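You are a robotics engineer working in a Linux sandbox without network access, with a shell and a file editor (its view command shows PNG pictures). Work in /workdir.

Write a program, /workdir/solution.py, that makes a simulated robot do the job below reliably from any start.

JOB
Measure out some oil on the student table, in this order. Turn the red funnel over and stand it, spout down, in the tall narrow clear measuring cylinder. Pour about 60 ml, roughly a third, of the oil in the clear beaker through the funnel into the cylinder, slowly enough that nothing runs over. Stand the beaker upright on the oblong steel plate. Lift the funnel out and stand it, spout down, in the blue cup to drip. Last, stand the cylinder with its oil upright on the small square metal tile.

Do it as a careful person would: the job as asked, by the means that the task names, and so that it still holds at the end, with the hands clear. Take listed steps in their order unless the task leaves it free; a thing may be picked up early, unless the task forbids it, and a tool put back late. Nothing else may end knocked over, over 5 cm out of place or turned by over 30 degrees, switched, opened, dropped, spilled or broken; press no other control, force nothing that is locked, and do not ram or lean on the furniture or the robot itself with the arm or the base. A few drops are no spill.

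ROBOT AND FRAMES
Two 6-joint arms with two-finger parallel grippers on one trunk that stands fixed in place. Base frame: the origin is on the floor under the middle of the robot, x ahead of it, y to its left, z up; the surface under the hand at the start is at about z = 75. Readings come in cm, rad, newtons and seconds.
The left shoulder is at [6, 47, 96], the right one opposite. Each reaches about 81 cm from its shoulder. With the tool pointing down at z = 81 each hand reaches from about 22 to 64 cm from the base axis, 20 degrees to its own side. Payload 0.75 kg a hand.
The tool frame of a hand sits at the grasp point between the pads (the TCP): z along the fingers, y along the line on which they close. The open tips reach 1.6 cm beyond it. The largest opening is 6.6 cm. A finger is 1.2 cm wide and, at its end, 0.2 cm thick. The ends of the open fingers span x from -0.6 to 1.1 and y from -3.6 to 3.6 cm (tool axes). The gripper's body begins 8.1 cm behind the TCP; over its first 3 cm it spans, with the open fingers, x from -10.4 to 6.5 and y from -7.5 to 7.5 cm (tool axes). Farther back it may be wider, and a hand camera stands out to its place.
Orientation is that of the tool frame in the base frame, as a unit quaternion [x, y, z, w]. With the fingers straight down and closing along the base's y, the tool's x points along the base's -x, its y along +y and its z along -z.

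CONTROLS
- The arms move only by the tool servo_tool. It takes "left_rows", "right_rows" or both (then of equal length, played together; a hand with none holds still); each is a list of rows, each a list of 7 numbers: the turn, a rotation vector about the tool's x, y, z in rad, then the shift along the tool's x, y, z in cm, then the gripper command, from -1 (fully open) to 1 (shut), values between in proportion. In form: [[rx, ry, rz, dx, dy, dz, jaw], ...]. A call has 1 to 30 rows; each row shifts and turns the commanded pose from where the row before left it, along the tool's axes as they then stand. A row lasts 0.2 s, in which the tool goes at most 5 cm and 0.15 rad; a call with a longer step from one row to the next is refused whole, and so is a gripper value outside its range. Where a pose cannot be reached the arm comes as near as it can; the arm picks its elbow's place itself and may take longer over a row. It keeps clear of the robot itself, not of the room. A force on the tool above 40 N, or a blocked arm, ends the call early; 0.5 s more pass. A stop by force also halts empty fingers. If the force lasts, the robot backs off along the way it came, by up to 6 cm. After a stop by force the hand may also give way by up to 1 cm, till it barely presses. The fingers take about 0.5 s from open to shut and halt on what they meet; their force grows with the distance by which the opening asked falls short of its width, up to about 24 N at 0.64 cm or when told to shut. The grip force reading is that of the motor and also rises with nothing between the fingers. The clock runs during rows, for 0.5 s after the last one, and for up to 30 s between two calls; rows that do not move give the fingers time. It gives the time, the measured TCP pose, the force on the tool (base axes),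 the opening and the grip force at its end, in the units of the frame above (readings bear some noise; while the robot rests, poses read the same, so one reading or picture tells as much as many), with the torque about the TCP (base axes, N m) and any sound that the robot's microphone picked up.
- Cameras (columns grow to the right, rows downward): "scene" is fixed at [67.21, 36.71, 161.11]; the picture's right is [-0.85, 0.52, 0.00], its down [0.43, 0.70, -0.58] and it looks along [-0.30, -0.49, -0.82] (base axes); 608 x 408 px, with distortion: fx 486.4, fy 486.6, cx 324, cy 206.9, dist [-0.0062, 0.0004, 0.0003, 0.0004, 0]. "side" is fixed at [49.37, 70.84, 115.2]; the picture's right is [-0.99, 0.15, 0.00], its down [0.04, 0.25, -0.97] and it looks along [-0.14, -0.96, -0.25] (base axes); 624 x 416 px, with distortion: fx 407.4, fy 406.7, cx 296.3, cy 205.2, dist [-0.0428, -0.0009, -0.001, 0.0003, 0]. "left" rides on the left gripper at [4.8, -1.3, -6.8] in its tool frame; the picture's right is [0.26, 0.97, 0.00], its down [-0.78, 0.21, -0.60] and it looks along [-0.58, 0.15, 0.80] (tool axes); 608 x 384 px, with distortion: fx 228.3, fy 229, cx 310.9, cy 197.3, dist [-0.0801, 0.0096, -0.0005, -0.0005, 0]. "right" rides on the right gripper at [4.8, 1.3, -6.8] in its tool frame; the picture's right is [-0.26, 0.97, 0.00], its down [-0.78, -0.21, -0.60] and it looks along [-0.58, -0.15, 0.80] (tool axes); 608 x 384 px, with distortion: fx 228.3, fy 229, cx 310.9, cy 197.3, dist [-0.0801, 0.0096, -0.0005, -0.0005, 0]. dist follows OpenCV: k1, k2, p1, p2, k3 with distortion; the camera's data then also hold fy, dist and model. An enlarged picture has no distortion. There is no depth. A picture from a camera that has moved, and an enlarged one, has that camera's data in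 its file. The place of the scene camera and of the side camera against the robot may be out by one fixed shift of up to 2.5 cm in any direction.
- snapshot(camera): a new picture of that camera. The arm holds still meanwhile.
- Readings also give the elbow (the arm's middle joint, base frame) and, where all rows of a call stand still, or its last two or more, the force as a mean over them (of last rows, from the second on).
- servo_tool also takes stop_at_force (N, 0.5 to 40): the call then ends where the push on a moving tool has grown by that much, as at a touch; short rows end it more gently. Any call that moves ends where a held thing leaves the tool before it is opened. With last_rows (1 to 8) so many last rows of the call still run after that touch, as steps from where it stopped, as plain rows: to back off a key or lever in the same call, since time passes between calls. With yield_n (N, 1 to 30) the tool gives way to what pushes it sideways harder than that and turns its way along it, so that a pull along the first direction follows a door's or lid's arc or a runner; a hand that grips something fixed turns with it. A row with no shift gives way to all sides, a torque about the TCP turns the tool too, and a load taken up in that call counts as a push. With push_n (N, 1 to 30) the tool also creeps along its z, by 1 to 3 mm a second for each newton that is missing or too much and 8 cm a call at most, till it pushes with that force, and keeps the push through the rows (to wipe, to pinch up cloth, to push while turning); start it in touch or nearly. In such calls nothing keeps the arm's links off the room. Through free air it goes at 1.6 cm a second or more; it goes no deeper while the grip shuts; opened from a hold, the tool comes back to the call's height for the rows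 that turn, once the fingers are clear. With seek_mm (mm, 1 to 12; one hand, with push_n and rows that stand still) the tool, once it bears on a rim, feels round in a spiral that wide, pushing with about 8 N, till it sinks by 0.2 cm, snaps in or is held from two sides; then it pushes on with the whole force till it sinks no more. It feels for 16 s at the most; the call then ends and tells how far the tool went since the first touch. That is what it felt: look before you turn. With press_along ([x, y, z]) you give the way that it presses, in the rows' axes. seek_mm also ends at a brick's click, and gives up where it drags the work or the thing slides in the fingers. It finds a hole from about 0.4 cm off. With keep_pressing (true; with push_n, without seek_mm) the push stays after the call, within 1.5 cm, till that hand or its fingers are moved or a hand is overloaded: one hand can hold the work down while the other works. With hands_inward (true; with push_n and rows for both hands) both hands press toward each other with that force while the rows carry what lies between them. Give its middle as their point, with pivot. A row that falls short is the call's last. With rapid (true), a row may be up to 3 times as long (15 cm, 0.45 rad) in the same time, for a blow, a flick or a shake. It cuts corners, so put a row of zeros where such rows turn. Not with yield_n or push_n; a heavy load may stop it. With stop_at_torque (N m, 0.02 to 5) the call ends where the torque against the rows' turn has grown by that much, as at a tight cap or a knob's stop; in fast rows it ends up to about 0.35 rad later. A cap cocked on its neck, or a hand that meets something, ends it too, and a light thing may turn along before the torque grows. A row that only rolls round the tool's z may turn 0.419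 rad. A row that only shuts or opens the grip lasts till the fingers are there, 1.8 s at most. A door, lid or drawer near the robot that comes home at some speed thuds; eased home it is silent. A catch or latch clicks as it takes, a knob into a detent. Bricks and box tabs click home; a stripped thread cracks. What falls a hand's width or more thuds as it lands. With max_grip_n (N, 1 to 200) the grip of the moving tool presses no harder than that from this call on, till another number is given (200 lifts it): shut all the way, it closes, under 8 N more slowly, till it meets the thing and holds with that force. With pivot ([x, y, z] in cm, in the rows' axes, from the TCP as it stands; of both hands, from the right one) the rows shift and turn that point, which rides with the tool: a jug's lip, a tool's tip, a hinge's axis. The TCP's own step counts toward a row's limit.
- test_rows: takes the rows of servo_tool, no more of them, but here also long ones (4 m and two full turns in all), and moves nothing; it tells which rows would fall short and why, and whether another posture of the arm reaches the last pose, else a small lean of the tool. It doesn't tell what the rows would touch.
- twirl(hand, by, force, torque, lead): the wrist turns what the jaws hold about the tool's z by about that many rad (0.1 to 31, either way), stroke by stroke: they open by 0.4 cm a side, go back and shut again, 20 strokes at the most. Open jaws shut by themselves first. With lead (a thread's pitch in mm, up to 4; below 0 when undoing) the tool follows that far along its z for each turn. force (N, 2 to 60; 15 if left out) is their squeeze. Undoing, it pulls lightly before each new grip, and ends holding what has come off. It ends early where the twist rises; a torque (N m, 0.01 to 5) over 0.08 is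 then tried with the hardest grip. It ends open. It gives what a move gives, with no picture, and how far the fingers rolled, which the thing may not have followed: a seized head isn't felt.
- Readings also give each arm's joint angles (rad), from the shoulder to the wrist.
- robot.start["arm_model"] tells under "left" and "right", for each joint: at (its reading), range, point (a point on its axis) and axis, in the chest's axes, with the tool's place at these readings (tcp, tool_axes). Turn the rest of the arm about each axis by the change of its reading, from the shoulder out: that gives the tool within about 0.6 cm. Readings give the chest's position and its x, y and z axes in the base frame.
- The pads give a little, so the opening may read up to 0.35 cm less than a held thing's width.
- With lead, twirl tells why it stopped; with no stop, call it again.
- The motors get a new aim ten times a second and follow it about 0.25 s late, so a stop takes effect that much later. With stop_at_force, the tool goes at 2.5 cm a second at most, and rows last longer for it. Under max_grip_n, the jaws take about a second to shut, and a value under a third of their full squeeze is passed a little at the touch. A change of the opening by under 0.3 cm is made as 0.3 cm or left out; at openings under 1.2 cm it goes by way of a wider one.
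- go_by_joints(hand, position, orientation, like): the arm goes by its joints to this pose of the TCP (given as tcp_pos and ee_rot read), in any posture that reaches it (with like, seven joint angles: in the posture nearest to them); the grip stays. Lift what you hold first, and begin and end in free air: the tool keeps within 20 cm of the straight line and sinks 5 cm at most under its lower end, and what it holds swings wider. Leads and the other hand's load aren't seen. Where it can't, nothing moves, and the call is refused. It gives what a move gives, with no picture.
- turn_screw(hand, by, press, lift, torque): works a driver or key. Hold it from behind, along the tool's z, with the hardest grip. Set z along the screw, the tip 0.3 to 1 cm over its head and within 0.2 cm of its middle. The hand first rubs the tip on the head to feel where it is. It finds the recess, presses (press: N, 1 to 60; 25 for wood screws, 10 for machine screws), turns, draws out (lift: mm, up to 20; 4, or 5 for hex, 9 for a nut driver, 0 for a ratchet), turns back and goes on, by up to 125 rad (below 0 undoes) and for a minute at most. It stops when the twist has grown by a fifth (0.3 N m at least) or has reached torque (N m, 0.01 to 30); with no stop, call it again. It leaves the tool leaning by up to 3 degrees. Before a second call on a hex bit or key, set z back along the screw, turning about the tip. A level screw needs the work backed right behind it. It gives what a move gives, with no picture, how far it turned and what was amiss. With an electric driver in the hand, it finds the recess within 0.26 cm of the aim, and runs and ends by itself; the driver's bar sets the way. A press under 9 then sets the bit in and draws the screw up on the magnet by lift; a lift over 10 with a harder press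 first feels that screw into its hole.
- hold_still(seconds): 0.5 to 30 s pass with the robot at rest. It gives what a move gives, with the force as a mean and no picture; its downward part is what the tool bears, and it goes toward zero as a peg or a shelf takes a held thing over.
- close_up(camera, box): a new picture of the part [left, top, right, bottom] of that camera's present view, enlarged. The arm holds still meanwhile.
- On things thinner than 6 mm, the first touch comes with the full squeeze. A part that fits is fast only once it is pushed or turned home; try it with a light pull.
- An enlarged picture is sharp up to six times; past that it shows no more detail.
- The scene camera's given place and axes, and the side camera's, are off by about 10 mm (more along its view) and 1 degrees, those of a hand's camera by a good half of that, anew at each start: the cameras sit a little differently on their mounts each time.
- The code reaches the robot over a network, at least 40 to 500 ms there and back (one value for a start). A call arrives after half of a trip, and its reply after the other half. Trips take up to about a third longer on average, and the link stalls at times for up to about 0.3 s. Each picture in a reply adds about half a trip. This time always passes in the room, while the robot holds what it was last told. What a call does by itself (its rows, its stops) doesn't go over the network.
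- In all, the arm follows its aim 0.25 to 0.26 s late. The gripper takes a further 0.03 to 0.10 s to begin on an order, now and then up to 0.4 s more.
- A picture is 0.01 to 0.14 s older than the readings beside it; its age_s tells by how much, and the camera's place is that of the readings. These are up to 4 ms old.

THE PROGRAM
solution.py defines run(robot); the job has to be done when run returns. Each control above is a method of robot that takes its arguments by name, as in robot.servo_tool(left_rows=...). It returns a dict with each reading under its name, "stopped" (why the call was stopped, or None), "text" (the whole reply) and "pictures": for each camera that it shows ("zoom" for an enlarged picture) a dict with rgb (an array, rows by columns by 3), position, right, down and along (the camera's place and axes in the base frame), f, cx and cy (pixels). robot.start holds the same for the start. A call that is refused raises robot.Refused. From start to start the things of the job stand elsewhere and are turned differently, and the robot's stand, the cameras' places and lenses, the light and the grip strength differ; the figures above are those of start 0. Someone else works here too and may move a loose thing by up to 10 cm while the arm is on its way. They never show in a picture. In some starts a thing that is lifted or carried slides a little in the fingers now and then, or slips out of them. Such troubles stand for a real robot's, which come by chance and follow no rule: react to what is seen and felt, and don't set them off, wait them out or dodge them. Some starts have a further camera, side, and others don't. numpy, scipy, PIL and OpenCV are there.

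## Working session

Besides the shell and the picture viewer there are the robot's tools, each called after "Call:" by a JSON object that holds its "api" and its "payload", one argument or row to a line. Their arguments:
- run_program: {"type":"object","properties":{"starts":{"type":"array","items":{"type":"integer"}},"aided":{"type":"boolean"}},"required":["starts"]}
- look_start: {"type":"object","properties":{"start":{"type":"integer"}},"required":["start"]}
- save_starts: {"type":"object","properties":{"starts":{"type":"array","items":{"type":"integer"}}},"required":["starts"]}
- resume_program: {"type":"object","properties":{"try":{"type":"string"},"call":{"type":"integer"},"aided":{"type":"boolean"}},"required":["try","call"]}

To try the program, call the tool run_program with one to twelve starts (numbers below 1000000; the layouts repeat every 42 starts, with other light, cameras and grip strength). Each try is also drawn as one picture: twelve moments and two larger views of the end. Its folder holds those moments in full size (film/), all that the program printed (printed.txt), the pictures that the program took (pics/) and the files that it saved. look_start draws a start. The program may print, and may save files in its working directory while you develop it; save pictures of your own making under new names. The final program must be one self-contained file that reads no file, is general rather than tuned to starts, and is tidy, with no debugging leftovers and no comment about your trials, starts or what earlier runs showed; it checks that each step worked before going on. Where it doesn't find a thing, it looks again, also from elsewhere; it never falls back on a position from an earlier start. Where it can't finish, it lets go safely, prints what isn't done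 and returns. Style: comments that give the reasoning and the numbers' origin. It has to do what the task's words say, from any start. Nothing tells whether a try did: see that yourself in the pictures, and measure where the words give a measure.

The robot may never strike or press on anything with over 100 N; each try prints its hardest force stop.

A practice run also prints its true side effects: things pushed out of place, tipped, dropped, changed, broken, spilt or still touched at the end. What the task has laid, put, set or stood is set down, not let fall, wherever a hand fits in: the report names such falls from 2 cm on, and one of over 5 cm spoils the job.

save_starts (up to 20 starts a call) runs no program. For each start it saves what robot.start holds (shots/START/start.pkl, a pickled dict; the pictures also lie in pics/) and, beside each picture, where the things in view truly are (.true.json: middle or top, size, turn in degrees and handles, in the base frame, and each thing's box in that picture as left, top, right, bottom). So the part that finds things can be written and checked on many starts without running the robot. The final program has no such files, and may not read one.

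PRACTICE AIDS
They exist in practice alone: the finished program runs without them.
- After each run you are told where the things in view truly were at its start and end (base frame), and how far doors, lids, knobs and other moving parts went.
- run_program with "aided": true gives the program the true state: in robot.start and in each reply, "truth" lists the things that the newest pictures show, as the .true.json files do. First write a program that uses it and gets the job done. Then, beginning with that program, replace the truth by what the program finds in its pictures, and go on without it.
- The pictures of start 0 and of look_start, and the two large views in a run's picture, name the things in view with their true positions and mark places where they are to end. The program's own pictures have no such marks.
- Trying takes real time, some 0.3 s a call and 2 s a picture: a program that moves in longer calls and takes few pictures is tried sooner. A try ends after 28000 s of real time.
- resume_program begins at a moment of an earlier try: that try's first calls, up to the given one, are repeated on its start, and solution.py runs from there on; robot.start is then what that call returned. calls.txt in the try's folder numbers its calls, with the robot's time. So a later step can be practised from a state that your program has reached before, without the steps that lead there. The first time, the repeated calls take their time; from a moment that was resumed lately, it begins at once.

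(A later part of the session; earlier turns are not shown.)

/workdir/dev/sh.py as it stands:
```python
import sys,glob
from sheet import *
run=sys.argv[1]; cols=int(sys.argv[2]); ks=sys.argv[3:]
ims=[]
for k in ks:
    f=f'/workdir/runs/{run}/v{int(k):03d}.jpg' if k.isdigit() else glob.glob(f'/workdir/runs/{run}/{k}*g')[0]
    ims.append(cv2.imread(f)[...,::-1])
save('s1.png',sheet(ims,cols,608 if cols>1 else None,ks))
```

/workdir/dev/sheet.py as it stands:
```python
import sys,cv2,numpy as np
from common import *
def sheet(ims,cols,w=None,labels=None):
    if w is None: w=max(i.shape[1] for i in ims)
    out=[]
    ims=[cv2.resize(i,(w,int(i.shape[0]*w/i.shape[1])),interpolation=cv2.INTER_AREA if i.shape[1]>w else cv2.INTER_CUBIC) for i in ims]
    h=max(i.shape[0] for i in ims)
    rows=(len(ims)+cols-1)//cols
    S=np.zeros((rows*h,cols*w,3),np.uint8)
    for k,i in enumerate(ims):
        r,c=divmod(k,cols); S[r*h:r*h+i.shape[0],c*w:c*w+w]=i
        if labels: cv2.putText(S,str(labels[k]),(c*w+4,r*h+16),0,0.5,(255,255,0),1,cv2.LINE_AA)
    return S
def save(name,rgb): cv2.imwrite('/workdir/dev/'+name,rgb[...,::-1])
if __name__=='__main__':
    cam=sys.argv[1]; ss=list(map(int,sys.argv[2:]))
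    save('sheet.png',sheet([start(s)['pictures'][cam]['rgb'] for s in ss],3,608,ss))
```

Call:
{"api": "run_program", "payload": {
  "starts": [400,401,402,403,404,405,406,407,408,409],
  "aided": true
}}

```text
start 400: the program ran to its end; ended at 516 s after 236 calls; force stops 0; side effects: none; picture: runs/024_start400/film.png
truly, at the start (base frame, cm): funnel middle [34.2, -9.2, 81.2], turned 96.0 degrees; measuring cylinder middle [38.5, 11.3, 83.5], turned 168.0 degrees; fresh oil beaker middle [31.7, 25.3, 79.5], turned 127.0 degrees; steel slide plate middle [61.3, 28.8, 75.6], turned 58.0 degrees; condensate cup middle [54.9, 5.5, 79.5], turned -41.0 degrees; polished metal tile middle [28.7, 15.8, 75.4], turned 175.0 degrees
truly, at the end (base frame, cm): funnel middle [55.4, 4.4, 82.0], turned -70.0 degrees; measuring cylinder middle [29.0, 15.4, 84.4], turned 126.0 degrees; valve stand middle [769.2, -208.7, 115.4], turned -90.0 degrees; fresh oil beaker middle [61.3, 28.3, 80.7], turned -150.0 degrees; steel slide plate middle [61.3, 28.8, 75.6], turned 58.0 degrees; condensate cup middle [54.9, 5.5, 79.5], turned -41.0 degrees; polished metal tile middle [28.7, 15.8, 75.4], turned 175.0 degrees; exercise sheet middle [40.0, -41.0, 75.0], its own corners [[23.8, -32.7, 75.0], [26.7, -53.5, 75.0], [56.2, -49.3, 75.0], [53.2, -28.5, 75.0]], 100% lying open
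inject ghost ['funnel'] 9.1
Trouble: the funnel is not seen in its place
inject ghost ['cylinder'] 9.9
Trouble: the cylinder is not seen in its place
inject slide
Poured about 59 ml. All is done.

start 401: the program ran to its end; ended at 1093 s after 427 calls; force stops 0; side effects: none; picture: runs/024_start401/film.png
truly, at the start (base frame, cm): funnel middle [47.7, -24.9, 81.2], turned -128.0 degrees; measuring cylinder middle [57.2, 10.1, 83.5], turned -134.0 degrees; fresh oil beaker middle [45.4, 20.1, 79.5], turned -144.0 degrees; steel slide plate middle [66.7, 25.7, 75.6], turned 50.0 degrees; condensate cup middle [70.0, -25.2, 79.5], turned -147.0 degrees; polished metal tile middle [55.8, 0.1, 75.4], turned 179.0 degrees
truly, at the end (base frame, cm): funnel middle [56.4, 9.5, 91.3], turned -147.0 degrees; measuring cylinder middle [57.2, 10.1, 83.5], turned -134.0 degrees; valve stand middle [789.2, -218.7, 115.4], turned -90.0 degrees; fresh oil beaker middle [66.7, 25.5, 80.7], turned -139.0 degrees; steel slide plate middle [66.7, 25.7, 75.6], turned 50.0 degrees; condensate cup middle [70.0, -25.2, 79.5], turned -147.0 degrees; polished metal tile middle [55.8, 0.1, 75.4], turned 179.0 degrees; index card middle [53.0, 47.0, 75.1], turned -86.0 degrees
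inject ghost ['cylinder'] 8.9
Trouble: the cylinder is not seen in its place
inject ghost ['beaker'] 6.6
Trouble: the beaker is not seen in its place
inject ghost ['funnel', 'cylinder'] 8.9
Trouble: the cylinder and the funnel is not seen in its place
inject ghost ['plate'] 3.4
Trouble: the plate has been moved
inject ghost ['funnel', 'cylinder'] 7.8
Trouble: the funnel is not seen in its place
Trouble: the funnel cannot be found
Trouble: the funnel cannot be found
Trouble: the funnel cannot be found
Trouble: the funnel cannot be found
Trouble: the funnel cannot be found
Trouble: the funnel cannot be found
Trouble: the funnel cannot be found
Trouble: the funnel cannot be found
Trouble: the funnel cannot be found
Trouble: the funnel cannot be found
Trouble: the funnel cannot be found
Trouble: the funnel cannot be found
Trouble: the funnel cannot be found
Trouble: the funnel cannot be found
Trouble: the funnel cannot be found
Trouble: the funnel cannot be found
Trouble: the funnel cannot be found
Trouble: the funnel cannot be found
Trouble: the cylinder is not seen in its place
Poured about 51 ml. Not done: stand the funnel in the cup; stand the cylinder on the tile.

start 402: the program ran to its end; ended at 594 s after 297 calls; force stops 0; side effects: none; picture: runs/024_start402/film.png
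truly, at the start (base frame, cm): funnel middle [36.7, -15.1, 81.2], turned 170.0 degrees; measuring cylinder middle [40.3, 0.8, 83.5], turned 72.0 degrees; fresh oil beaker middle [53.9, 16.3, 79.5], turned 152.0 degrees; steel slide plate middle [57.8, 30.6, 75.6], turned 97.0 degrees; condensate cup middle [52.6, -6.3, 79.5], turned -79.0 degrees; polished metal tile middle [25.7, 10.9, 75.4], turned -35.0 degrees
truly, at the end (base frame, cm): funnel middle [53.0, -7.0, 81.9], turned -66.0 degrees; measuring cylinder middle [26.0, 10.6, 84.4], turned 47.0 degrees; valve stand middle [769.3, -208.5, 115.4], turned -90.0 degrees; fresh oil beaker middle [57.9, 30.3, 80.7], turned -116.0 degrees; steel slide plate middle [57.8, 30.6, 75.6], turned 97.0 degrees; condensate cup middle [52.6, -6.2, 79.5], turned -79.0 degrees; polished metal tile middle [25.7, 10.9, 75.4], turned -35.0 degrees; exercise sheet middle [40.0, -41.0, 75.0], its own corners [[23.8, -32.7, 75.0], [26.8, -53.5, 75.0], [56.2, -49.3, 75.0], [53.2, -28.5, 75.0]], 100% lying open
inject fallen
Trouble: the funnel has slipped out
inject ghost ['cylinder'] 3.8
Trouble: the cylinder is not seen in its place
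inject ghost ['funnel', 'cylinder'] 5.3
Trouble: the cylinder and the funnel is not seen in its place
Poured about 61 ml. All is done.

start 403: the program ran to its end; ended at 688 s after 306 calls; force stops 0; side effects: none; picture: runs/024_start403/film.png
truly, at the start (base frame, cm): funnel middle [37.5, -12.5, 81.2], turned 1.0 degrees; measuring cylinder middle [50.7, -9.5, 83.5], turned -163.0 degrees; fresh oil beaker middle [42.7, 23.9, 79.5], turned 44.0 degrees; steel slide plate middle [56.6, 18.6, 75.6], turned -87.0 degrees; condensate cup middle [59.8, 1.7, 79.5], turned -37.0 degrees; polished metal tile middle [33.1, 7.1, 75.4], turned -33.0 degrees
truly, at the end (base frame, cm): funnel middle [59.2, 1.0, 82.0], turned -139.0 degrees; measuring cylinder middle [33.4, 7.3, 84.4], turned -152.0 degrees; valve stand middle [774.2, -213.7, 115.4], turned -90.0 degrees; fresh oil beaker middle [57.1, 18.6, 80.7], turned 90.0 degrees; steel slide plate middle [56.6, 18.6, 75.6], turned -87.0 degrees; condensate cup middle [59.9, 1.7, 79.5], turned -36.0 degrees; polished metal tile middle [33.1, 7.1, 75.4], turned -33.0 degrees; exercise sheet middle [45.0, -46.0, 75.0], its own corners [[28.8, -37.7, 75.0], [31.7, -58.5, 75.0], [61.2, -54.3, 75.0], [58.2, -33.5, 75.0]], 100% lying open; index card middle [38.0, 52.0, 75.1], turned -86.0 degrees
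inject slide
inject ghost ['cup'] 6.8
Trouble: the cup is not seen in its place
inject ghost ['cylinder'] 9.2
Trouble: the cylinder is not seen in its place
inject slide
inject ghost ['tile'] 6.3
Trouble: the tile is not seen in its place
Poured about 62 ml. All is done.

start 404: the program ran to its end; ended at 843 s after 376 calls; force stops 0; side effects: none; picture: runs/024_start404/film.png
truly, at the start (base frame, cm): funnel middle [32.5, -6.4, 81.2], turned 162.0 degrees; measuring cylinder middle [47.1, 3.3, 83.5], turned -77.0 degrees; fresh oil beaker middle [50.0, 23.7, 79.5], turned -93.0 degrees; steel slide plate middle [61.8, 37.3, 75.6], turned -169.0 degrees; condensate cup middle [60.4, 3.2, 79.5], turned -122.0 degrees; polished metal tile middle [29.8, 9.3, 75.4], turned -119.0 degrees
truly, at the end (base frame, cm): funnel middle [61.5, 2.9, 82.0], turned -20.0 degrees; measuring cylinder middle [29.8, 9.0, 84.4], turned 175.0 degrees; valve stand middle [774.3, -203.5, 115.4], turned -90.0 degrees; fresh oil beaker middle [61.9, 37.3, 80.7], turned -54.0 degrees; steel slide plate middle [61.8, 37.3, 75.6], turned -169.0 degrees; condensate cup middle [60.4, 3.2, 79.5], turned -122.0 degrees; polished metal tile middle [29.8, 9.3, 75.4], turned -119.0 degrees; exercise sheet middle [45.0, -36.0, 75.0], its own corners [[28.8, -27.7, 75.0], [31.8, -48.5, 75.0], [61.2, -44.3, 75.0], [58.2, -23.5, 75.0]], 100% lying open
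inject ghost ['funnel'] 7.1
Trouble: the funnel is not seen in its place
Trouble: the right arm cannot go straight there
Trouble: the left arm was stopped (stopped in row 10 (left hand): the held thing left the tool; the commanded pose is now the measured one)
inject drop spout
Trouble: the funnel has slipped out
inject ghost ['cylinder'] 8.6
Trouble: the cylinder is not seen in its place
inject ghost ['beaker'] 7.6
Trouble: the beaker is not seen in its place
Trouble: the beaker cannot be found
inject ghost ['cylinder'] 9.6
Trouble: the cylinder is not seen in its place
Poured about 56 ml. All is done.

start 405: the program ran to its end; ended at 208 s after 99 calls; force stops 0; side effects: none; picture: runs/024_start405/film.png
truly, at the start (base frame, cm): funnel middle [34.8, -5.3, 81.2], turned 7.0 degrees; measuring cylinder middle [47.1, -0.4, 83.5], turned -62.0 degrees; fresh oil beaker middle [48.8, 13.0, 79.5], turned 41.0 degrees; steel slide plate middle [69.3, 30.0, 75.6], turned -86.0 degrees; condensate cup middle [64.4, 2.5, 79.5], turned -125.0 degrees; polished metal tile middle [31.0, 9.8, 75.4], turned -46.0 degrees
truly, at the end (base frame, cm): funnel middle [62.1, 18.3, 77.5], turned -135.0 degrees; measuring cylinder middle [47.1, -0.4, 83.5], turned -62.0 degrees; valve stand middle [774.2, -203.7, 115.4], turned -90.0 degrees; fresh oil beaker middle [48.8, 13.0, 79.5], turned 41.0 degrees; steel slide plate middle [69.3, 30.0, 75.6], turned -86.0 degrees; condensate cup middle [64.4, 2.5, 79.5], turned -125.0 degrees; polished metal tile middle [31.0, 9.8, 75.4], turned -46.0 degrees; exercise sheet middle [45.0, -36.0, 75.0], its own corners [[28.8, -27.7, 75.0], [31.7, -48.5, 75.0], [61.2, -44.3, 75.0], [58.2, -23.5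, 75.0]], 100% lying open
inject fallen
Trouble: the funnel has slipped out
Trouble: no hand can get at the funnel
Trouble: no hand can get at the funnel
Trouble: no hand can get at the funnel
Trouble: no hand can get at the funnel
Trouble: no hand can get at the funnel
Trouble: no hand can get at the funnel
Trouble: no hand can get at the funnel
Trouble: no hand can get at the funnel
Trouble: no hand can get at the funnel
Trouble: no hand can get at the funnel
Trouble: no hand can get at the funnel
Trouble: no hand can get at the funnel
Trouble: no hand can get at the funnel
Trouble: no hand can get at the funnel
Poured about 0 ml. Not done: stand the funnel in the cylinder; pour the oil; stand the beaker on the plate; stand the funnel in the cup; stand the cylinder on the tile.

start 406: the program ran to its end; ended at 729 s after 321 calls; force stops 0; side effects: none; picture: runs/024_start406/film.png
truly, at the start (base frame, cm): funnel middle [36.3, -14.5, 81.2], turned -76.0 degrees; measuring cylinder middle [52.3, 8.1, 83.5], turned -14.0 degrees; fresh oil beaker middle [36.1, 27.2, 79.5], turned 57.0 degrees; steel slide plate middle [60.3, 19.4, 75.6], turned 163.0 degrees; condensate cup middle [53.8, -6.0, 79.5], turned 130.0 degrees; polished metal tile middle [38.8, 12.1, 75.4], turned 90.0 degrees
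truly, at the end (base frame, cm): funnel middle [54.2, -7.0, 82.0], turned -63.0 degrees; measuring cylinder middle [38.9, 11.9, 84.4], turned -14.0 degrees; valve stand middle [779.3, -208.5, 115.4], turned -90.0 degrees; fresh oil beaker middle [60.4, 19.3, 80.7], turned 82.0 degrees; steel slide plate middle [60.3, 19.4, 75.6], turned 163.0 degrees; condensate cup middle [53.8, -6.0, 79.5], turned 130.0 degrees; polished metal tile middle [38.8, 12.1, 75.4], turned 90.0 degrees; exercise sheet middle [50.0, -41.0, 75.0], its own corners [[33.8, -32.7, 75.0], [36.8, -53.5, 75.0], [66.2, -49.3, 75.0], [63.2, -28.5, 75.0]], 100% lying open
inject drop spout
Trouble: the funnel has slipped out
inject ghost ['beaker'] 7.8
Trouble: the beaker is not seen in its place
inject ghost ['funnel', 'cylinder'] 4.1
Trouble: the cylinder and the funnel is not seen in its place
inject ghost ['funnel', 'cylinder'] 7.7
Trouble: the cylinder and the funnel is not seen in its place
inject slide
Poured about 60 ml. All is done.

start 407: the program ran to its end; ended at 593 s after 299 calls; force stops 0; side effects: none; picture: runs/024_start407/film.png
truly, at the start (base frame, cm): funnel middle [35.4, -13.1, 81.2], turned -64.0 degrees; measuring cylinder middle [48.8, 23.8, 83.5], turned -101.0 degrees; fresh oil beaker middle [39.8, 28.8, 79.5], turned 130.0 degrees; steel slide plate middle [58.5, 21.5, 75.6], turned 90.0 degrees; condensate cup middle [52.7, -4.6, 79.5], turned -146.0 degrees; polished metal tile middle [38.9, 8.3, 75.4], turned -113.0 degrees
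truly, at the end (base frame, cm): funnel middle [53.6, -4.9, 82.0], turned -4.0 degrees; measuring cylinder middle [39.1, 7.9, 84.4], turned -134.0 degrees; valve stand middle [774.2, -213.7, 115.4], turned -90.0 degrees; fresh oil beaker middle [58.6, 21.4, 80.7], turned 149.0 degrees; steel slide plate middle [58.5, 21.5, 75.6], turned 90.0 degrees; condensate cup middle [52.7, -4.6, 79.5], turned -146.0 degrees; polished metal tile middle [38.9, 8.3, 75.4], turned -113.0 degrees; exercise sheet middle [45.0, -46.0, 75.0], its own corners [[28.8, -37.7, 75.0], [31.7, -58.5, 75.0], [61.2, -54.3, 75.0], [58.2, -33.5, 75.0]], 100% lying open; index card middle [38.0, 52.0, 75.1], turned -86.0 degrees
inject ghost ['cylinder'] 3.5
Trouble: the cylinder has been moved
inject ghost ['beaker'] 9.4
Trouble: the beaker is not seen in its place
inject ghost ['funnel', 'cylinder'] 7.6
Trouble: the cylinder and the funnel is not seen in its place
inject ghost ['plate'] 8.7
Trouble: the plate is not seen in its place
inject ghost ['cylinder'] 6.9
Trouble: the cylinder is not seen in its place
inject slide
inject ghost ['tile'] 9.2
Trouble: the tile is not seen in its place
Poured about 59 ml. All is done.

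start 408: the program ran to its end; ended at 629 s after 294 calls; force stops 0; side effects: tile was pushed out of place; picture: runs/024_start408/film.png
truly, at the start (base frame, cm): funnel middle [36.3, -14.8, 81.2], turned -120.0 degrees; measuring cylinder middle [44.2, 1.5, 83.5], turned -25.0 degrees; fresh oil beaker middle [31.3, 20.8, 79.5], turned 139.0 degrees; steel slide plate middle [57.9, 25.3, 75.6], turned 62.0 degrees; condensate cup middle [60.1, 1.6, 79.5], turned 24.0 degrees; polished metal tile middle [29.7, 2.6, 75.4], turned 97.0 degrees
truly, at the end (base frame, cm): funnel middle [59.7, 0.4, 82.0], turned -101.0 degrees; measuring cylinder middle [25.5, -0.3, 84.4], turned -5.0 degrees; valve stand middle [774.2, -213.7, 115.4], turned -90.0 degrees; fresh oil beaker middle [58.2, 24.7, 80.7], turned 177.0 degrees; steel slide plate middle [57.9, 25.3, 75.6], turned 62.0 degrees; condensate cup middle [60.1, 1.6, 79.5], turned 24.0 degrees; polished metal tile middle [25.1, -0.4, 75.4], turned 114.0 degrees; exercise sheet middle [45.0, -46.0, 75.0], its own corners [[28.8, -37.7, 75.0], [31.7, -58.5, 75.0], [61.2, -54.3, 75.0], [58.2, -33.5, 75.0]], 100% lying open; index card middle [38.0, 52.0, 75.1], turned -86.0 degrees
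inject ghost ['beaker'] 4.1
Trouble: the beaker is not seen in its place
Trouble: the left arm cannot go straight there
inject ghost ['cylinder'] 3.6
Trouble: the cylinder is not seen in its place
inject slide
Trouble: the tile is not seen in its place
Poured about 57 ml. All is done.

start 409: the program ran to its end; ended at 814 s after 315 calls; force stops 0; side effects: none; picture: runs/024_start409/film.png
truly, at the start (base frame, cm): funnel middle [37.5, -12.4, 81.2], turned 48.0 degrees; measuring cylinder middle [45.3, 5.8, 83.5], turned 25.0 degrees; fresh oil beaker middle [34.0, 18.5, 79.5], turned -131.0 degrees; steel slide plate middle [67.2, 16.5, 75.6], turned 46.0 degrees; condensate cup middle [63.9, -18.3, 79.5], turned 12.0 degrees; polished metal tile middle [33.0, 3.3, 75.4], turned -174.0 degrees
truly, at the end (base frame, cm): funnel middle [64.8, -17.7, 82.0], turned 24.0 degrees; measuring cylinder middle [32.9, 3.2, 84.4], turned -27.0 degrees; valve stand middle [774.3, -213.5, 115.4], turned -90.0 degrees; fresh oil beaker middle [67.2, 16.3, 80.7], turned -83.0 degrees; steel slide plate middle [67.2, 16.5, 75.6], turned 46.0 degrees; condensate cup middle [63.9, -18.3, 79.5], turned 12.0 degrees; polished metal tile middle [33.0, 3.3, 75.4], turned -174.0 degrees; exercise sheet middle [45.0, -46.0, 75.0], its own corners [[28.8, -37.7, 75.0], [31.8, -58.5, 75.0], [61.2, -54.3, 75.0], [58.2, -33.5, 75.0]], 100% lying open; index card middle [38.0, 52.0, 75.1], turned -86.0 degrees
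inject drop spout
Trouble: the funnel has slipped out
inject ghost ['cylinder'] 4.6
Trouble: the cylinder is not seen in its place
inject ghost ['beaker'] 5.9
Trouble: the beaker is not seen in its place
Trouble: the cup is not seen in its place
Poured about 62 ml. All is done.
```

```bash
cd /workdir/runs; grep -n "TRUTH\|TROUBLE\|INJECT\|STOPPED\|SOUND\|^\[" 024_start408/log.txt | cut -c1-210; tail -60 024_start408/log.txt | cut -c1-200
```

```text
1:[0 t0] survey
4:[12 t23] pick funnel
17:[28 t69] pass_funnel right
34:[51 t113] set_down funnel cylinder
45:[63 t139] let_go funnel
47:[67 t148] pour
48:[67 t148] pick beaker
51:   INJECT ghost ['beaker'] 4.1
55:[72] TROUBLE the beaker is not seen in its place ['next_step', 'pour', 'pick', 'pick', 'go_near', 'go_near', 'confirm', 'confirm']
56:[72 t158] recover
57:[77 t169] look_around
60:[79 t169] pour
61:[79 t169] pick beaker
82:[104 t214] dose left
85:[113] TROUBLE the left arm cannot go straight there ['next_step', 'pour', 'dose', 'tip', 'along']
86:[113 t243] recover
90:[116 t245] pour
98:[121 t253] dose left
107:[149 t331] set_down beaker plate
120:[162 t353] let_go beaker
124:[170 t366] pick funnel
136:[189 t408] set_down funnel cup
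148:[204 t430] let_go funnel
150:[209 t442] pick cylinder
152:   INJECT ghost ['cylinder'] 3.6
156:[213] TROUBLE the cylinder is not seen in its place ['next_step', 'move', 'pick', 'pick', 'go_near', 'go_near', 'confirm', 'confirm']
157:[213 t446] recover
158:[218 t459] look_around
166:[229 t485] pick cylinder
178:   INJECT slide
179:[251 t535] set_down cylinder tile
184:   TRUTH 256 tile [29.7, 2.6, 75.4] -> [25.1, -0.4, 75.4] tilt 0 yaw 97.0 114.0
190:[258] TROUBLE the tile is not seen in its place ['next_step', 'move', 'set_down', 'check_hold', 'confirm']
191:[258 t549] recover
192:[259 t552] look_around
203:[272 t574] set_down cylinder tile
215:[285 t606] let_go cylinder
217:[289 t615] stand_clear
  [228] go r [ 0.18  0.25  1.47  0.56  1.39 -1.42] tcp [ 48. -29. 102.] miss 0.28
   locate cylinder [44.6   1.05 75.  ]
   err  fun [ 0.39 -0.27 -0.05] cyl [ 0.4  -0.45 -0.  ] bea [ 0.33 -0.08  0.02] pla [ 0.32 -0.17 -0.04] cup [ 0.39 -0.27  0.01] til [ 0.23 -0.4   0.05]
[229 t485] pick cylinder
  [231] go l [ 0.29  0.53  1.23  0.59  1.39 -1.66] tcp [52. 22. 97.] miss 0.45
  [234] go r [ 1.17  0.6   1.36  1.47 -0.8  -1.15] tcp [ 43.   6. 103.] miss 0.24
   v87 l  cup* 35/35 fun* 29/32 til* 40/40 cyl* 67/78
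  [236] go r [ 1.29  0.81  1.38  1.73 -1.15 -0.98] tcp [38.  1. 89.] miss 0.32
   v88 r  cup* 23/28 fun* 32/35 cyl* 23/29 bea* 14/21
   v89 r  cup* 24/27 fun* 30/35 cyl* 23/28 bea* 16/19
   v90 r  cup* 26/27 fun* 34/35 cyl* 19/27 bea!* 3/13
  [244] shut right 4.9 miss 0.17
   v91 r  cup* 13/15 fun* 40/41 cyl* 22/27
   v92 l  cup* 37/37 fun* 28/32 til* 40/40 cyl* 72/75
   err  cyl [ 0.21 -0.37  0.06] tilt 1/1 z78.8
   INJECT slide
[251 t535] set_down cylinder tile
  [252] go l [ 0.26  0.35  1.32  0.48  1.61 -1.85] tcp [ 46.  27. 102.] miss 0.49
  [254] go r [ 0.9   0.82  1.12  1.46  0.59 -1.72] tcp [40. 14. 93.] miss 0.82
   v93 l  cup* 36/36 fun* 32/33 til* 40/40 cyl* 61/68
   err  cyl [ 0.14 -0.41  0.08] tilt 8/8 z76.8
   TRUTH 256 tile [29.7, 2.6, 75.4] -> [25.1, -0.4, 75.4] tilt 0 yaw 97.0 114.0
  [256] go r [ 0.74  0.78  1.32  1.37  1.43 -2.04] tcp [30.  2. 92.] miss 0.65
   v94 r  cyl* 13/19
   v95 l  cup* 36/36 fun* 32/33 til!* 0/40 til!* 10/40 cyl* 60/72
   err  cyl [ 0.07 -0.48  0.  ] tilt 1/1 z75.9
   err  fun [ 0.3  -0.31 -0.01] cyl [ 0.07 -0.48  0.  ] tilt 1/1 z75.9 bea [0.75 0.05 0.02] pla [ 0.31 -0.19 -0.04] cup [ 0.35 -0.29  0.01] til [4.82 2.58 0.05]
[258] TROUBLE the tile is not seen in its place ['next_step', 'move', 'set_down', 'check_hold', 'confirm']
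[258 t549] recover
[259 t552] look_around
   locate tile LOST
  [262] go l [ 0.75 -0.07  1.92  0.2   1.04 -0.92] tcp [31. 19. 99.] miss 0.64
  [264] go l [ 0.54 -0.15  1.26  0.27  1.8  -0.91] tcp [ 31.  26. 122.] miss 0.68
  [266] go l [ 1.31  0.05  1.67 -0.17  1.28  0.81] tcp [ 20.  10. 102.] miss 0.55
  [269] go l [-0.06 -0.38  1.93  0.43  1.59 -1.61] tcp [ 31.  40. 109.] miss 0.63
   locate tile [25.43 -0.79 75.  ]
   err  fun [ 0.28 -0.32 -0.05] cyl [ 0.17 -0.53 -0.01] tilt 1/0 z76.4 bea [ 0.35 -0.21  0.02] pla [ 0.36 -0.16 -0.04] cup [ 0.33 -0.28  0.01] til [ 0.33 -0.39  0.05]
   v102 r  cyl!* 11/19 cyl!* 10/19 cyl!* 13/20 cyl!* 11/20
   v103 l  cup* 24/24 fun* 16/19 pla* 44/44 til* 30/40 bea* 58/60 cyl* 65/71
   err  cyl [ 0.19 -0.6  -0.03] tilt 1/0 z76.4
[272 t574] set_down cylinder tile
  [273] go l [ 0.13 -0.01  2.09  0.71  1.27 -2.01] tcp [35. 31. 97.] miss 0.50
  [275] go r [ 1.27  0.25  1.51 -0.93  0.62  1.18] tcp [ 30.   6. 109.] miss 0.52
   v104 l  cup* 38/38 fun!* 15/16 pla* 17/17 til* 40/40 cyl* 56/73
   err  cyl [ 0.22 -0.45 -0.35] tilt 9/10 z92.5
  [277] go r [ 1.52  0.45  1.75 -1.4   1.22  2.16] tcp [26. -1. 96.] miss 0.21
   v105 r  cup* 26/27 fun* 40/41 bea* 26/34 cyl* 13/19
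   v106 l  cup* 39/39 fun!* 16/17 pla* 17/17 til* 31/40 cyl* 61/71
   err  cyl [ 0.09 -0.2   0.09] tilt 1/1 z80.2
   v107 r  cup* 36/40 fun* 38/40 bea* 36/44 cyl!* 11/19 cyl!* 13/19 cyl!* 14/20 cyl!* 15/20
   v108 l  cup* 38/39 fun!* 16/16 pla* 17/17 til* 26/40 cyl* 63/71
   err  cyl [ 0.02 -0.4   0.03] tilt 1/1 z77.3
[285 t606] let_go cylinder
   v109 l  cup* 38/39 fun!* 16/16 pla* 17/17 til* 29/40 cyl* 70/78
[289 t615] stand_clear
  [290] go l [ 0.57 -0.49  2.    0.04  0.98 -0.16] tcp [ 34.  28. 112.] miss 0.71
  [292] go r [ 0.55 -0.5   2.    0.13  1.06 -0.11] tcp [ 32. -29. 111.] miss 0.35
   v110 l  cup* 37/37 fun* 43/46 pla* 43/43 bea* 60/60
   v111 r  cup* 36/37 fun* 43/44
real 1540 cpu 37 MB 227
```

```bash
cd /workdir/runs; grep -n "TRUTH\|TROUBLE\|INJECT\|STOPPED\|SOUND\|^\[\|level\|locate\|gauge" 024_start401/log.txt | cut -c1-210 | head -90
```

```text
1:[0 t0] survey
2:   gauge 5.92
4:[12 t25] pick funnel
17:[31 t78] pass_funnel right
34:[54 t130] set_down funnel cylinder
40:   INJECT ghost ['cylinder'] 8.9
45:[61] TROUBLE the cylinder is not seen in its place ['next_step', 'set_up', 'funnel_into', 'set_down', 'check_hold', 'confirm']
46:[61 t148] recover
47:[62 t151] look_around
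48:   locate cylinder [57.44 10.24 75.  ]
53:[66 t151] set_down funnel cylinder
64:[80 t174] let_go funnel
66:[84 t185] pour
67:[84 t185] pick beaker
72:   INJECT ghost ['beaker'] 6.6
76:[91] TROUBLE the beaker is not seen in its place ['next_step', 'pour', 'pick', 'pick', 'close_in', 'confirm']
77:[91 t199] recover
78:[96 t212] look_around
79:   locate beaker [45.63 20.29 75.  ]
81:[98 t212] pour
82:[98 t212] pick beaker
88:   gauge 5.76
96:   INJECT ghost ['funnel', 'cylinder'] 8.9
102:[121] TROUBLE the cylinder and the funnel is not seen in its place ['next_step', 'pour', 'go_near', 'go_near', 'confirm', 'confirm']
103:[121 t254] recover
104:[122 t257] look_around
105:   locate cylinder LOST
106:   locate funnel LOST
111:   locate cylinder [57.55 10.23 75.  ]
112:   locate funnel [57.53 10.28 97.51]
117:[135 t282] pour
125:[140 t303] dose left
126:   [148 t324] v61 tilt 37.1/37 holds 173 fill 5.76 level 0.25 ml 0.3
127:   [151 t335] v62 tilt 47.5/47 holds 144 fill 5.76 level 0.25 ml 0.3
128:   [154 t344] v63 tilt 55.2/55 holds 114 fill 5.76 level 1.83 ml 22.7
129:   [156 t350] v64 tilt 55.2/55 holds 114 fill 5.76 level 1.91 ml 23.9
130:   [159 t359] v65 tilt 61.9/62 holds 83 fill 5.76 level 3.81 ml 53.3
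131:   [161 t364] v66 tilt 61.9/62 holds 83 fill 5.76 level 5.05 ml 72.9
132:   [166 t382] v67 tilt 0.3/1 holds 242 fill 5.76 level 3.67 ml 51.1
133:   gauge 3.92
134:[167 t382] set_down beaker plate
141:   INJECT ghost ['plate'] 3.4
146:[173] TROUBLE the plate has been moved ['next_step', 'move', 'set_down', 'check_hold', 'confirm']
147:[173 t396] recover
151:[176 t400] set_down beaker plate
162:[192 t421] let_go beaker
166:[200 t441] pick funnel
171:   INJECT ghost ['funnel', 'cylinder'] 7.8
175:[207] TROUBLE the funnel is not seen in its place ['next_step', 'funnel_into', 'pick', 'pick', 'close_in', 'confirm']
176:[207 t456] recover
177:[209 t462] look_around
178:   locate funnel LOST
183:   locate funnel LOST
185:[219] TROUBLE the funnel cannot be found ['recover', 'look_around']
186:[219 t487] recover
187:[221 t498] look_around
188:   locate funnel LOST
193:   locate funnel LOST
195:[231] TROUBLE the funnel cannot be found ['recover', 'look_around']
196:[231 t520] recover
197:[233 t531] look_around
198:   locate funnel LOST
203:   locate funnel LOST
205:[243] TROUBLE the funnel cannot be found ['recover', 'look_around']
206:[243 t557] recover
207:[245 t567] look_around
208:   locate funnel LOST
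213:   locate funnel LOST
215:[255] TROUBLE the funnel cannot be found ['recover', 'look_around']
216:[255 t588] recover
217:[257 t598] look_around
218:   locate funnel LOST
223:   locate funnel LOST
225:[267] TROUBLE the funnel cannot be found ['recover', 'look_around']
226:[267 t623] recover
227:[269 t634] look_around
228:   locate funnel LOST
233:   locate funnel LOST
235:[279] TROUBLE the funnel cannot be found ['recover', 'look_around']
236:[279 t654] recover
237:[281 t666] look_around
238:   locate funnel LOST
243:   locate funnel LOST
245:[291] TROUBLE the funnel cannot be found ['recover', 'look_around']
246:[291 t692] recover
247:[293 t703] look_around
248:   locate funnel LOST
253:   locate funnel LOST
255:[303] TROUBLE the funnel cannot be found ['recover', 'look_around']
256:[303 t724] recover
```

```bash
cd /workdir/runs; sed -n 1,135p 024_start404/log.txt | cut -c1-200
```

```text
[0 t0] survey
   gauge 6.27
   err  fun [ 0.2  -0.54  0.03] cyl [ 0.35 -0.45  0.  ] bea [ 0.47 -0.3  -0.  ] pla [ 0.57 -0.15 -0.  ] cup [ 0.43 -0.57 -0.02] til [ 0.2  -0.4   0.05]
[12 t25] pick funnel
  [13] go l [ 0.93  0.02  1.86  0.18  0.82 -0.53] tcp [30. 11. 99.] miss 0.28
cwd /workdir/runs/024_start404
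  [15] go r [ 0.64 -0.03  2.25 -0.32 -0.05  0.02] tcp [ 42. -21.  97.] miss 0.24
   INJECT ghost ['funnel'] 7.1
   v8 l  cup* 52/52 fun!* 0/74 fun!* 3/74 til* 16/16 cyl* 41/43 bea* 17/22
   v9 r  cup* 52/52 pla* 35/35 cyl* 42/49 bea* 57/66
   err  fun [ 2.58 -7.15  0.03] cyl [ 0.28 -0.36  0.  ] bea [ 0.47 -0.36 -0.  ] pla [ 0.63 -0.24 -0.  ] cup [ 0.45 -0.46 -0.01] til [ 0.08 -0.38  0.05]
[17] TROUBLE the funnel is not seen in its place ['next_step', 'set_up', 'funnel_into', 'pick', 'pick', 'go_near', 'go_near', 'confirm', 'confirm']
[17 t49] recover
   err  fun [ 2.58 -7.15  0.03] cyl [ 0.28 -0.36  0.  ] bea [ 0.47 -0.36 -0.  ] pla [ 0.63 -0.24 -0.  ] cup [ 0.45 -0.46 -0.01] til [ 0.08 -0.38  0.05]
[19] TROUBLE the right arm cannot go straight there ['draw_back', 'glide', 'line', 'along']
[20 t57] look_around
   locate funnel [33.58 -7.18 74.99]
   err  fun [ 0.14 -0.49  0.02] cyl [ 0.24 -0.37  0.  ] bea [ 0.43 -0.37 -0.  ] pla [ 0.64 -0.28 -0.  ] cup [ 0.4  -0.47 -0.  ] til [ 0.07 -0.37  0.05]
[22 t57] pick funnel
  [23] go r [ 0.38  0.15  1.7   0.47  1.27 -1.62] tcp [ 40. -25.  99.] miss 0.27
   v12 r  cup* 40/40 fun* 74/76 til* 27/29 cyl* 40/41 bea* 26/31
  [26] go l [ 1.01  0.56  2.1  -0.39 -0.89  0.15] tcp [31. -0. 87.] miss 0.26
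   v13 l  cup!* 0/11 fun* 35/35 cyl* 14/18
   v14 l  fun* 32/32
   v15 l  fun* 33/33
  [36] shut left 1.49 miss 0.31
   STOPPED 38 stopped in row 10 (left hand): the held thing left the tool; the commanded pose is now the measured one
   err  fun [-1.34  1.01  0.05] tilt 0/0 z75.0 cyl [ 0.3  -0.46  0.01] bea [ 0.38 -0.42 -0.  ] pla [ 0.65 -0.3  -0.  ] cup [ 0.4 -0.5 -0. ] til [ 0.16 -0.32  0.05]
[39] TROUBLE the left arm was stopped (stopped in row 10 (left hand): the held thing left the tool; the commanded pose is now the measured one) ['next_step', 'set_up', 'funnel_into', 'pick', 'pick', '
[39 t99] recover
[44 t112] look_around
   locate funnel [34.9  -8.21 74.99]
   err  fun [-0.02 -0.35  0.01] cyl [ 0.36 -0.44  0.01] bea [ 0.37 -0.44 -0.  ] pla [ 0.67 -0.3  -0.  ] cup [ 0.44 -0.51 -0.  ] til [ 0.19 -0.32  0.05]
[46 t112] pick funnel
  [47] go l [ 0.77 -0.28  1.98  0.37  0.87 -0.73] tcp [ 30.  17. 107.] miss 0.24
   v18 l  cup* 52/52 fun* 73/76 cyl* 63/64 bea!* 13/16
  [50] go r [ 0.45  0.47  1.87  1.23  1.11 -2.26] tcp [ 37. -14.  89.] miss 0.22
   v19 r  cup* 41/41 fun* 47/47 pla* 38/41 til* 19/22 cyl* 41/44 bea* 47/66
   v20 r  cup* 30/31 fun* 43/43 pla* 36/37 til* 17/19 cyl* 35/42 bea* 52/66
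   v21 r  cup* 23/26 fun* 42/42 pla* 32/37 til* 11/15 cyl* 33/41 bea* 54/66
  [60] shut right 1.63 miss 0.32
   v22 r  cup* 15/15 pla* 32/34 cyl* 33/49 bea* 56/66 fun* 41/41
   v23 l  cup* 52/52 cyl* 61/64 fun* 63/66
   err  fun [-0.02 -0.72 -0.14] tilt 1/0 z85.0
   INJECT drop spout
[67 t160] pass_funnel right
  [68] go l [ 0.89  0.11  1.07  0.08  1.17 -0.18] tcp [ 37.   7. 122.] miss 0.26
  [70] go r [0.54 0.56 1.8  2.23 1.42 0.55] tcp [ 43.  -7. 103.] miss 0.39
   err  fun [10.32  2.12 25.92] tilt 14/0 z75.0 cyl [ 0.16 -0.51  0.01] bea [ 0.36 -0.6  -0.01] pla [ 0.65 -0.75 -0.  ] cup [ 0.21 -0.51  0.03] til [ 0.23 -0.27  0.05]
[70] TROUBLE the funnel has slipped out ['next_step', 'set_up', 'funnel_into', 'pass_funnel', 'pass_funnel', 'check_hold']
[70 t176] recover
[75 t188] look_around
   locate funnel LOST
  [78] go l [ 1.09  0.48  1.03 -0.14  1.46  0.54] tcp [ 33.   3. 102.] miss 0.28
  [80] go l [ 0.33  0.15  1.62  0.67  1.19 -1.47] tcp [ 44.  22. 103.] miss 0.25
  [83] go r [ 0.62  0.41  1.17  0.12  1.48 -0.97] tcp [ 44. -17. 101.] miss 0.28
  [85] go r [-0.09  0.09  1.44  0.51  1.66 -1.66] tcp [ 44. -42. 109.] miss 0.43
   locate funnel [34.77 -8.41 74.99]
   err  fun [-0.04 -0.41  0.02] cyl [ 0.12 -0.44  0.02] bea [ 0.28 -0.59 -0.01] pla [ 0.63 -0.44 -0.01] cup [ 0.23 -0.49  0.02] til [ 0.2  -0.3   0.05]
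[86 t217] pick funnel
  [87] go l [ 0.88  0.39  1.5   0.31  0.89 -0.89] tcp [36.  4. 94.] miss 0.59
  [89] go r [ 0.14  0.38  1.69  1.01  1.49 -2.13] tcp [ 43. -25.  97.] miss 0.31
   v30 l  cup* 31/41 fun* 77/78 cyl* 43/57
  [91] go r [ 0.37  0.63  1.91  1.47  1.33 -2.55] tcp [ 37. -15.  87.] miss 0.25
   v31 r  cup* 32/35 fun* 36/37 pla* 38/38 cyl* 39/49 bea* 54/66
   v32 r  cup* 25/26 fun* 34/34 pla* 36/37 cyl* 36/49 bea* 49/66
   v33 r  cup* 19/19 fun* 34/34 pla* 33/36 cyl* 31/45 bea* 52/66
  [99] shut right 1.54 miss 0.16
   v34 r  pla* 34/34 cyl* 27/38 bea* 50/66 fun* 31/32
   v35 l  cup* 25/39 cyl* 44/57 fun* 55/56
   err  fun [-0.07 -0.57 -0.01] tilt 0/0 z84.8
[103 t258] pass_funnel right
  [105] go l [ 0.72 -0.2   2.07 -1.94 -0.61  1.66] tcp [ 33.  11. 110.] miss 0.28
  [107] go r [ 1.23  0.29  2.13  0.94 -1.22  2.25] tcp [ 36.  -8. 103.] miss 0.27
   v36 r  pla* 36/37 bea* 30/41 fun* 30/32
   v37 l  fun* 58/63
   err  fun [ 0.05 -0.55  0.16] tilt 20/160 z98.0
  [112] go l [0.71 0.23 1.21 0.69 1.19 0.51] tcp [ 38.   5. 115.] miss 0.38
   v38 l  til* 40/40 cyl* 41/43 bea* 28/43 fun* 33/35
   err  fun [ 0.11 -0.35  0.13] tilt 21/160 z98.1
   v39 l  til* 37/37 cyl* 31/35 bea!* 5/15 fun* 23/28
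   err  fun [ 0.05 -0.34  0.19] tilt 21/160 z98.2
   v40 l  til* 28/28 cyl* 26/29 fun* 24/26
   err  fun [ 0.02 -0.27  0.3 ] tilt 21/160 z98.3
  [125] shut left 0.24 miss 0.29
   v41 l  til* 20/20 cyl* 22/36 fun* 27/39
   v42 r  cup* 51/52 pla* 36/36 cyl* 28/38 bea!* 9/24 bea!* 14/24 fun* 35/36
   err  fun [ 0.03 -0.39  0.19] tilt 19/160 z98.3
[130 t322] set_down funnel cylinder
  [132] go r [ 0.48 -0.42  2.3   0.61  0.7  -0.95] tcp [ 32. -26. 102.] miss 0.45
   INJECT ghost ['cylinder'] 8.6
   v43 r  cup* 52/52 pla* 31/34 til* 40/40 cyl!* 1/64 cyl!* 9/64 bea* 53/66 fun* 59/72
   err  fun [ 0.06 -0.42  0.15] tilt 19/160 z98.1
   v44 l  til* 20/20 cyl!* 0/64 cyl!* 0/64 fun* 28/39
   err  fun [ 0.08 -0.43  0.24] tilt 19/160 z98.1
   err  fun [ 0.08 -0.43  0.24] tilt 19/160 z98.1 cyl [-7.03 -4.97  0.02] bea [ 0.07 -0.58 -0.01] pla [ 0.51 -0.38 -0.02] cup [ 0.18 -0.45  0.04] til [ 0.09 -0.28  0.05]
[134] TROUBLE the cylinder is not seen in its place ['next_step', 'set_up', 'funnel_into', 'set_down', 'go_near', 'go_near', 'confirm', 'confirm']
[134 t335] recover
[135 t338] look_around
   locate cylinder [47.39  3.08 75.  ]
   err  fun [-0.06 -0.53  0.26] tilt 19/160 z98.1 cyl [ 0.29 -0.22 -0.  ] bea [ 0.14 -0.47 -0.01] pla [ 0.5  -0.43 -0.02] cup [ 0.2  -0.48  0.04] til [ 0.09 -0.32  0.05]
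   v47 l  til* 20/20 cyl!* 19/34 cyl!* 20/34 fun* 28/39
   v48 r  cup* 52/52 pla* 30/32 til* 40/40 cyl* 60/64 bea* 54/66 fun* 60/72
   err  fun [-0.01 -0.55  0.23] tilt 19/160 z98.1
[139 t338] set_down funnel cylinder
  [140] go r [ 0.49 -0.41  2.29  0.6   0.69 -0.93] tcp [ 32. -26. 102.] miss 0.37
   v49 r  cup* 52/52 pla* 30/32 til* 40/40 cyl* 59/64 bea* 52/66 fun* 58/72
   err  fun [-0.01 -0.55  0.25] tilt 19/160 z98.1
  [142] go l [ 0.83  0.28  1.31 -0.04  0.95  1.46] tcp [ 44.   7. 106.] miss 0.32
   v50 l  cup* 15/15 til* 40/40 cyl* 40/61 bea!* 3/22 bea!* 11/29 fun* 25/39
   v51 r  cup* 52/52 pla* 30/32 til* 40/40 cyl* 59/64 bea* 53/66 fun* 61/66
   err  fun [ 0.29 -0.21  0.3 ] tilt 0/180 z94.0
   v52 l  til* 23/23 cyl!* 21/48 cyl!* 21/48 fun* 25/39
   v53 r  cup* 52/52 pla* 17/21 til* 40/40 cyl* 54/58 bea* 54/66 fun* 57/66
   err  fun [ 0.26 -0.34  0.18] tilt 1/179 z86.2
[152 t360] let_go funnel
   v54 r  cup* 52/52 fun* 66/70 pla* 14/19 til* 40/40 cyl* 50/54 bea* 49/66
[156 t371] pour
[156 t371] pick beaker
  [157] go r [ 0.9  -0.22  2.07  0.26  0.45 -0.35] tcp [ 31. -13. 105.] miss 0.24
  [159] go l [ 0.87  0.23  2.23  0.42 -0.29  0.25] tcp [39. 13. 88.] miss 0.29
   v55 r  cup* 51/52 fun* 70/71 pla* 16/20 cyl* 49/53 bea* 60/66
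  [161] go l [ 0.74  0.48  2.33  0.62 -0.73 -0.25] tcp [44. 25. 80.] miss 0.43
   INJECT ghost ['beaker'] 7.6
   v56 l  pla* 39/40 cyl!* 9/13 bea!* 2/38 bea!* 14/40
   v57 r  cup* 50/52 fun* 71/71 pla* 37/44 cyl* 48/53 bea!* 4/54 bea!* 11/57
   err  fun [ 0.42 -0.24  0.12] cyl [ 0.43 -0.35 -0.  ] bea [-6.39 -3.77 -0.02] pla [ 0.51 -0.29 -0.02] cup [ 0.5  -0.34  0.04] til [ 0.15 -0.33  0.05]
[163] TROUBLE the beaker is not seen in its place ['next_step', 'pour', 'pick', 'pick', 'close_in', 'confirm']
[163 t384] recover
[168 t397] look_around
   locate beaker LOST
  [171] go l [ 0.67 -0.18  1.92 -0.08  1.21  0.13] tcp [ 33.  27. 102.] miss 0.26
  [173] go l [-0.23  0.13  1.62  0.43  1.5  -1.88] tcp [ 45.  47. 102.] miss 0.32
  [175] go r [ 1.23  0.38  1.09 -0.25  1.19  0.47] tcp [ 29.   3. 107.] miss 0.48
  [177] go r [ 1.32  0.68  0.97 -0.39  1.15  0.89] tcp [28.  9. 96.] miss 0.37
```

```bash
cd /workdir/dev; python sh.py 024_start401 4 63 64 65 66 67 60; cd ../runs; for s in 400 402 403 404 406 407 408 409; do echo $s; grep " level " 024_start$s/log.txt | awk '{printf "%s:%s ", $7, $NF}'; echo; done
```

```text
400
174:0.3 143:0.3 116:24.5 116:22.4 84:56.4 84:60.5 243:58.9 
402
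174:0.3 144:0.3 116:18.7 116:26.4 116:28.2 86:53.9 86:54.6 81:61.5 242:60.5 
403
173:0.3 144:0.3 114:26.7 114:30.6 114:31.6 87:52.7 87:51.1 81:63.4 243:61.8 
404
173:0.3 145:0.3 115:27.3 115:34.0 115:31.9 89:57.7 243:56.1 
406
173:0.3 144:0.3 114:13.9 114:15.1 85:44.3 85:42.7 69:60.2 242:59.6 
407
174:0.3 144:0.3 116:27.3 116:25.1 86:54.9 86:60.8 243:59.3 
408
243:0.3 173:0.3 144:0.3 114:35.6 114:41.5 114:38.7 95:58.0 242:57.1 
409
173:0.3 144:5.1 144:10.2 144:6.9 114:40.2 114:44.3 114:42.4 97:60.8 242:62.1 
```

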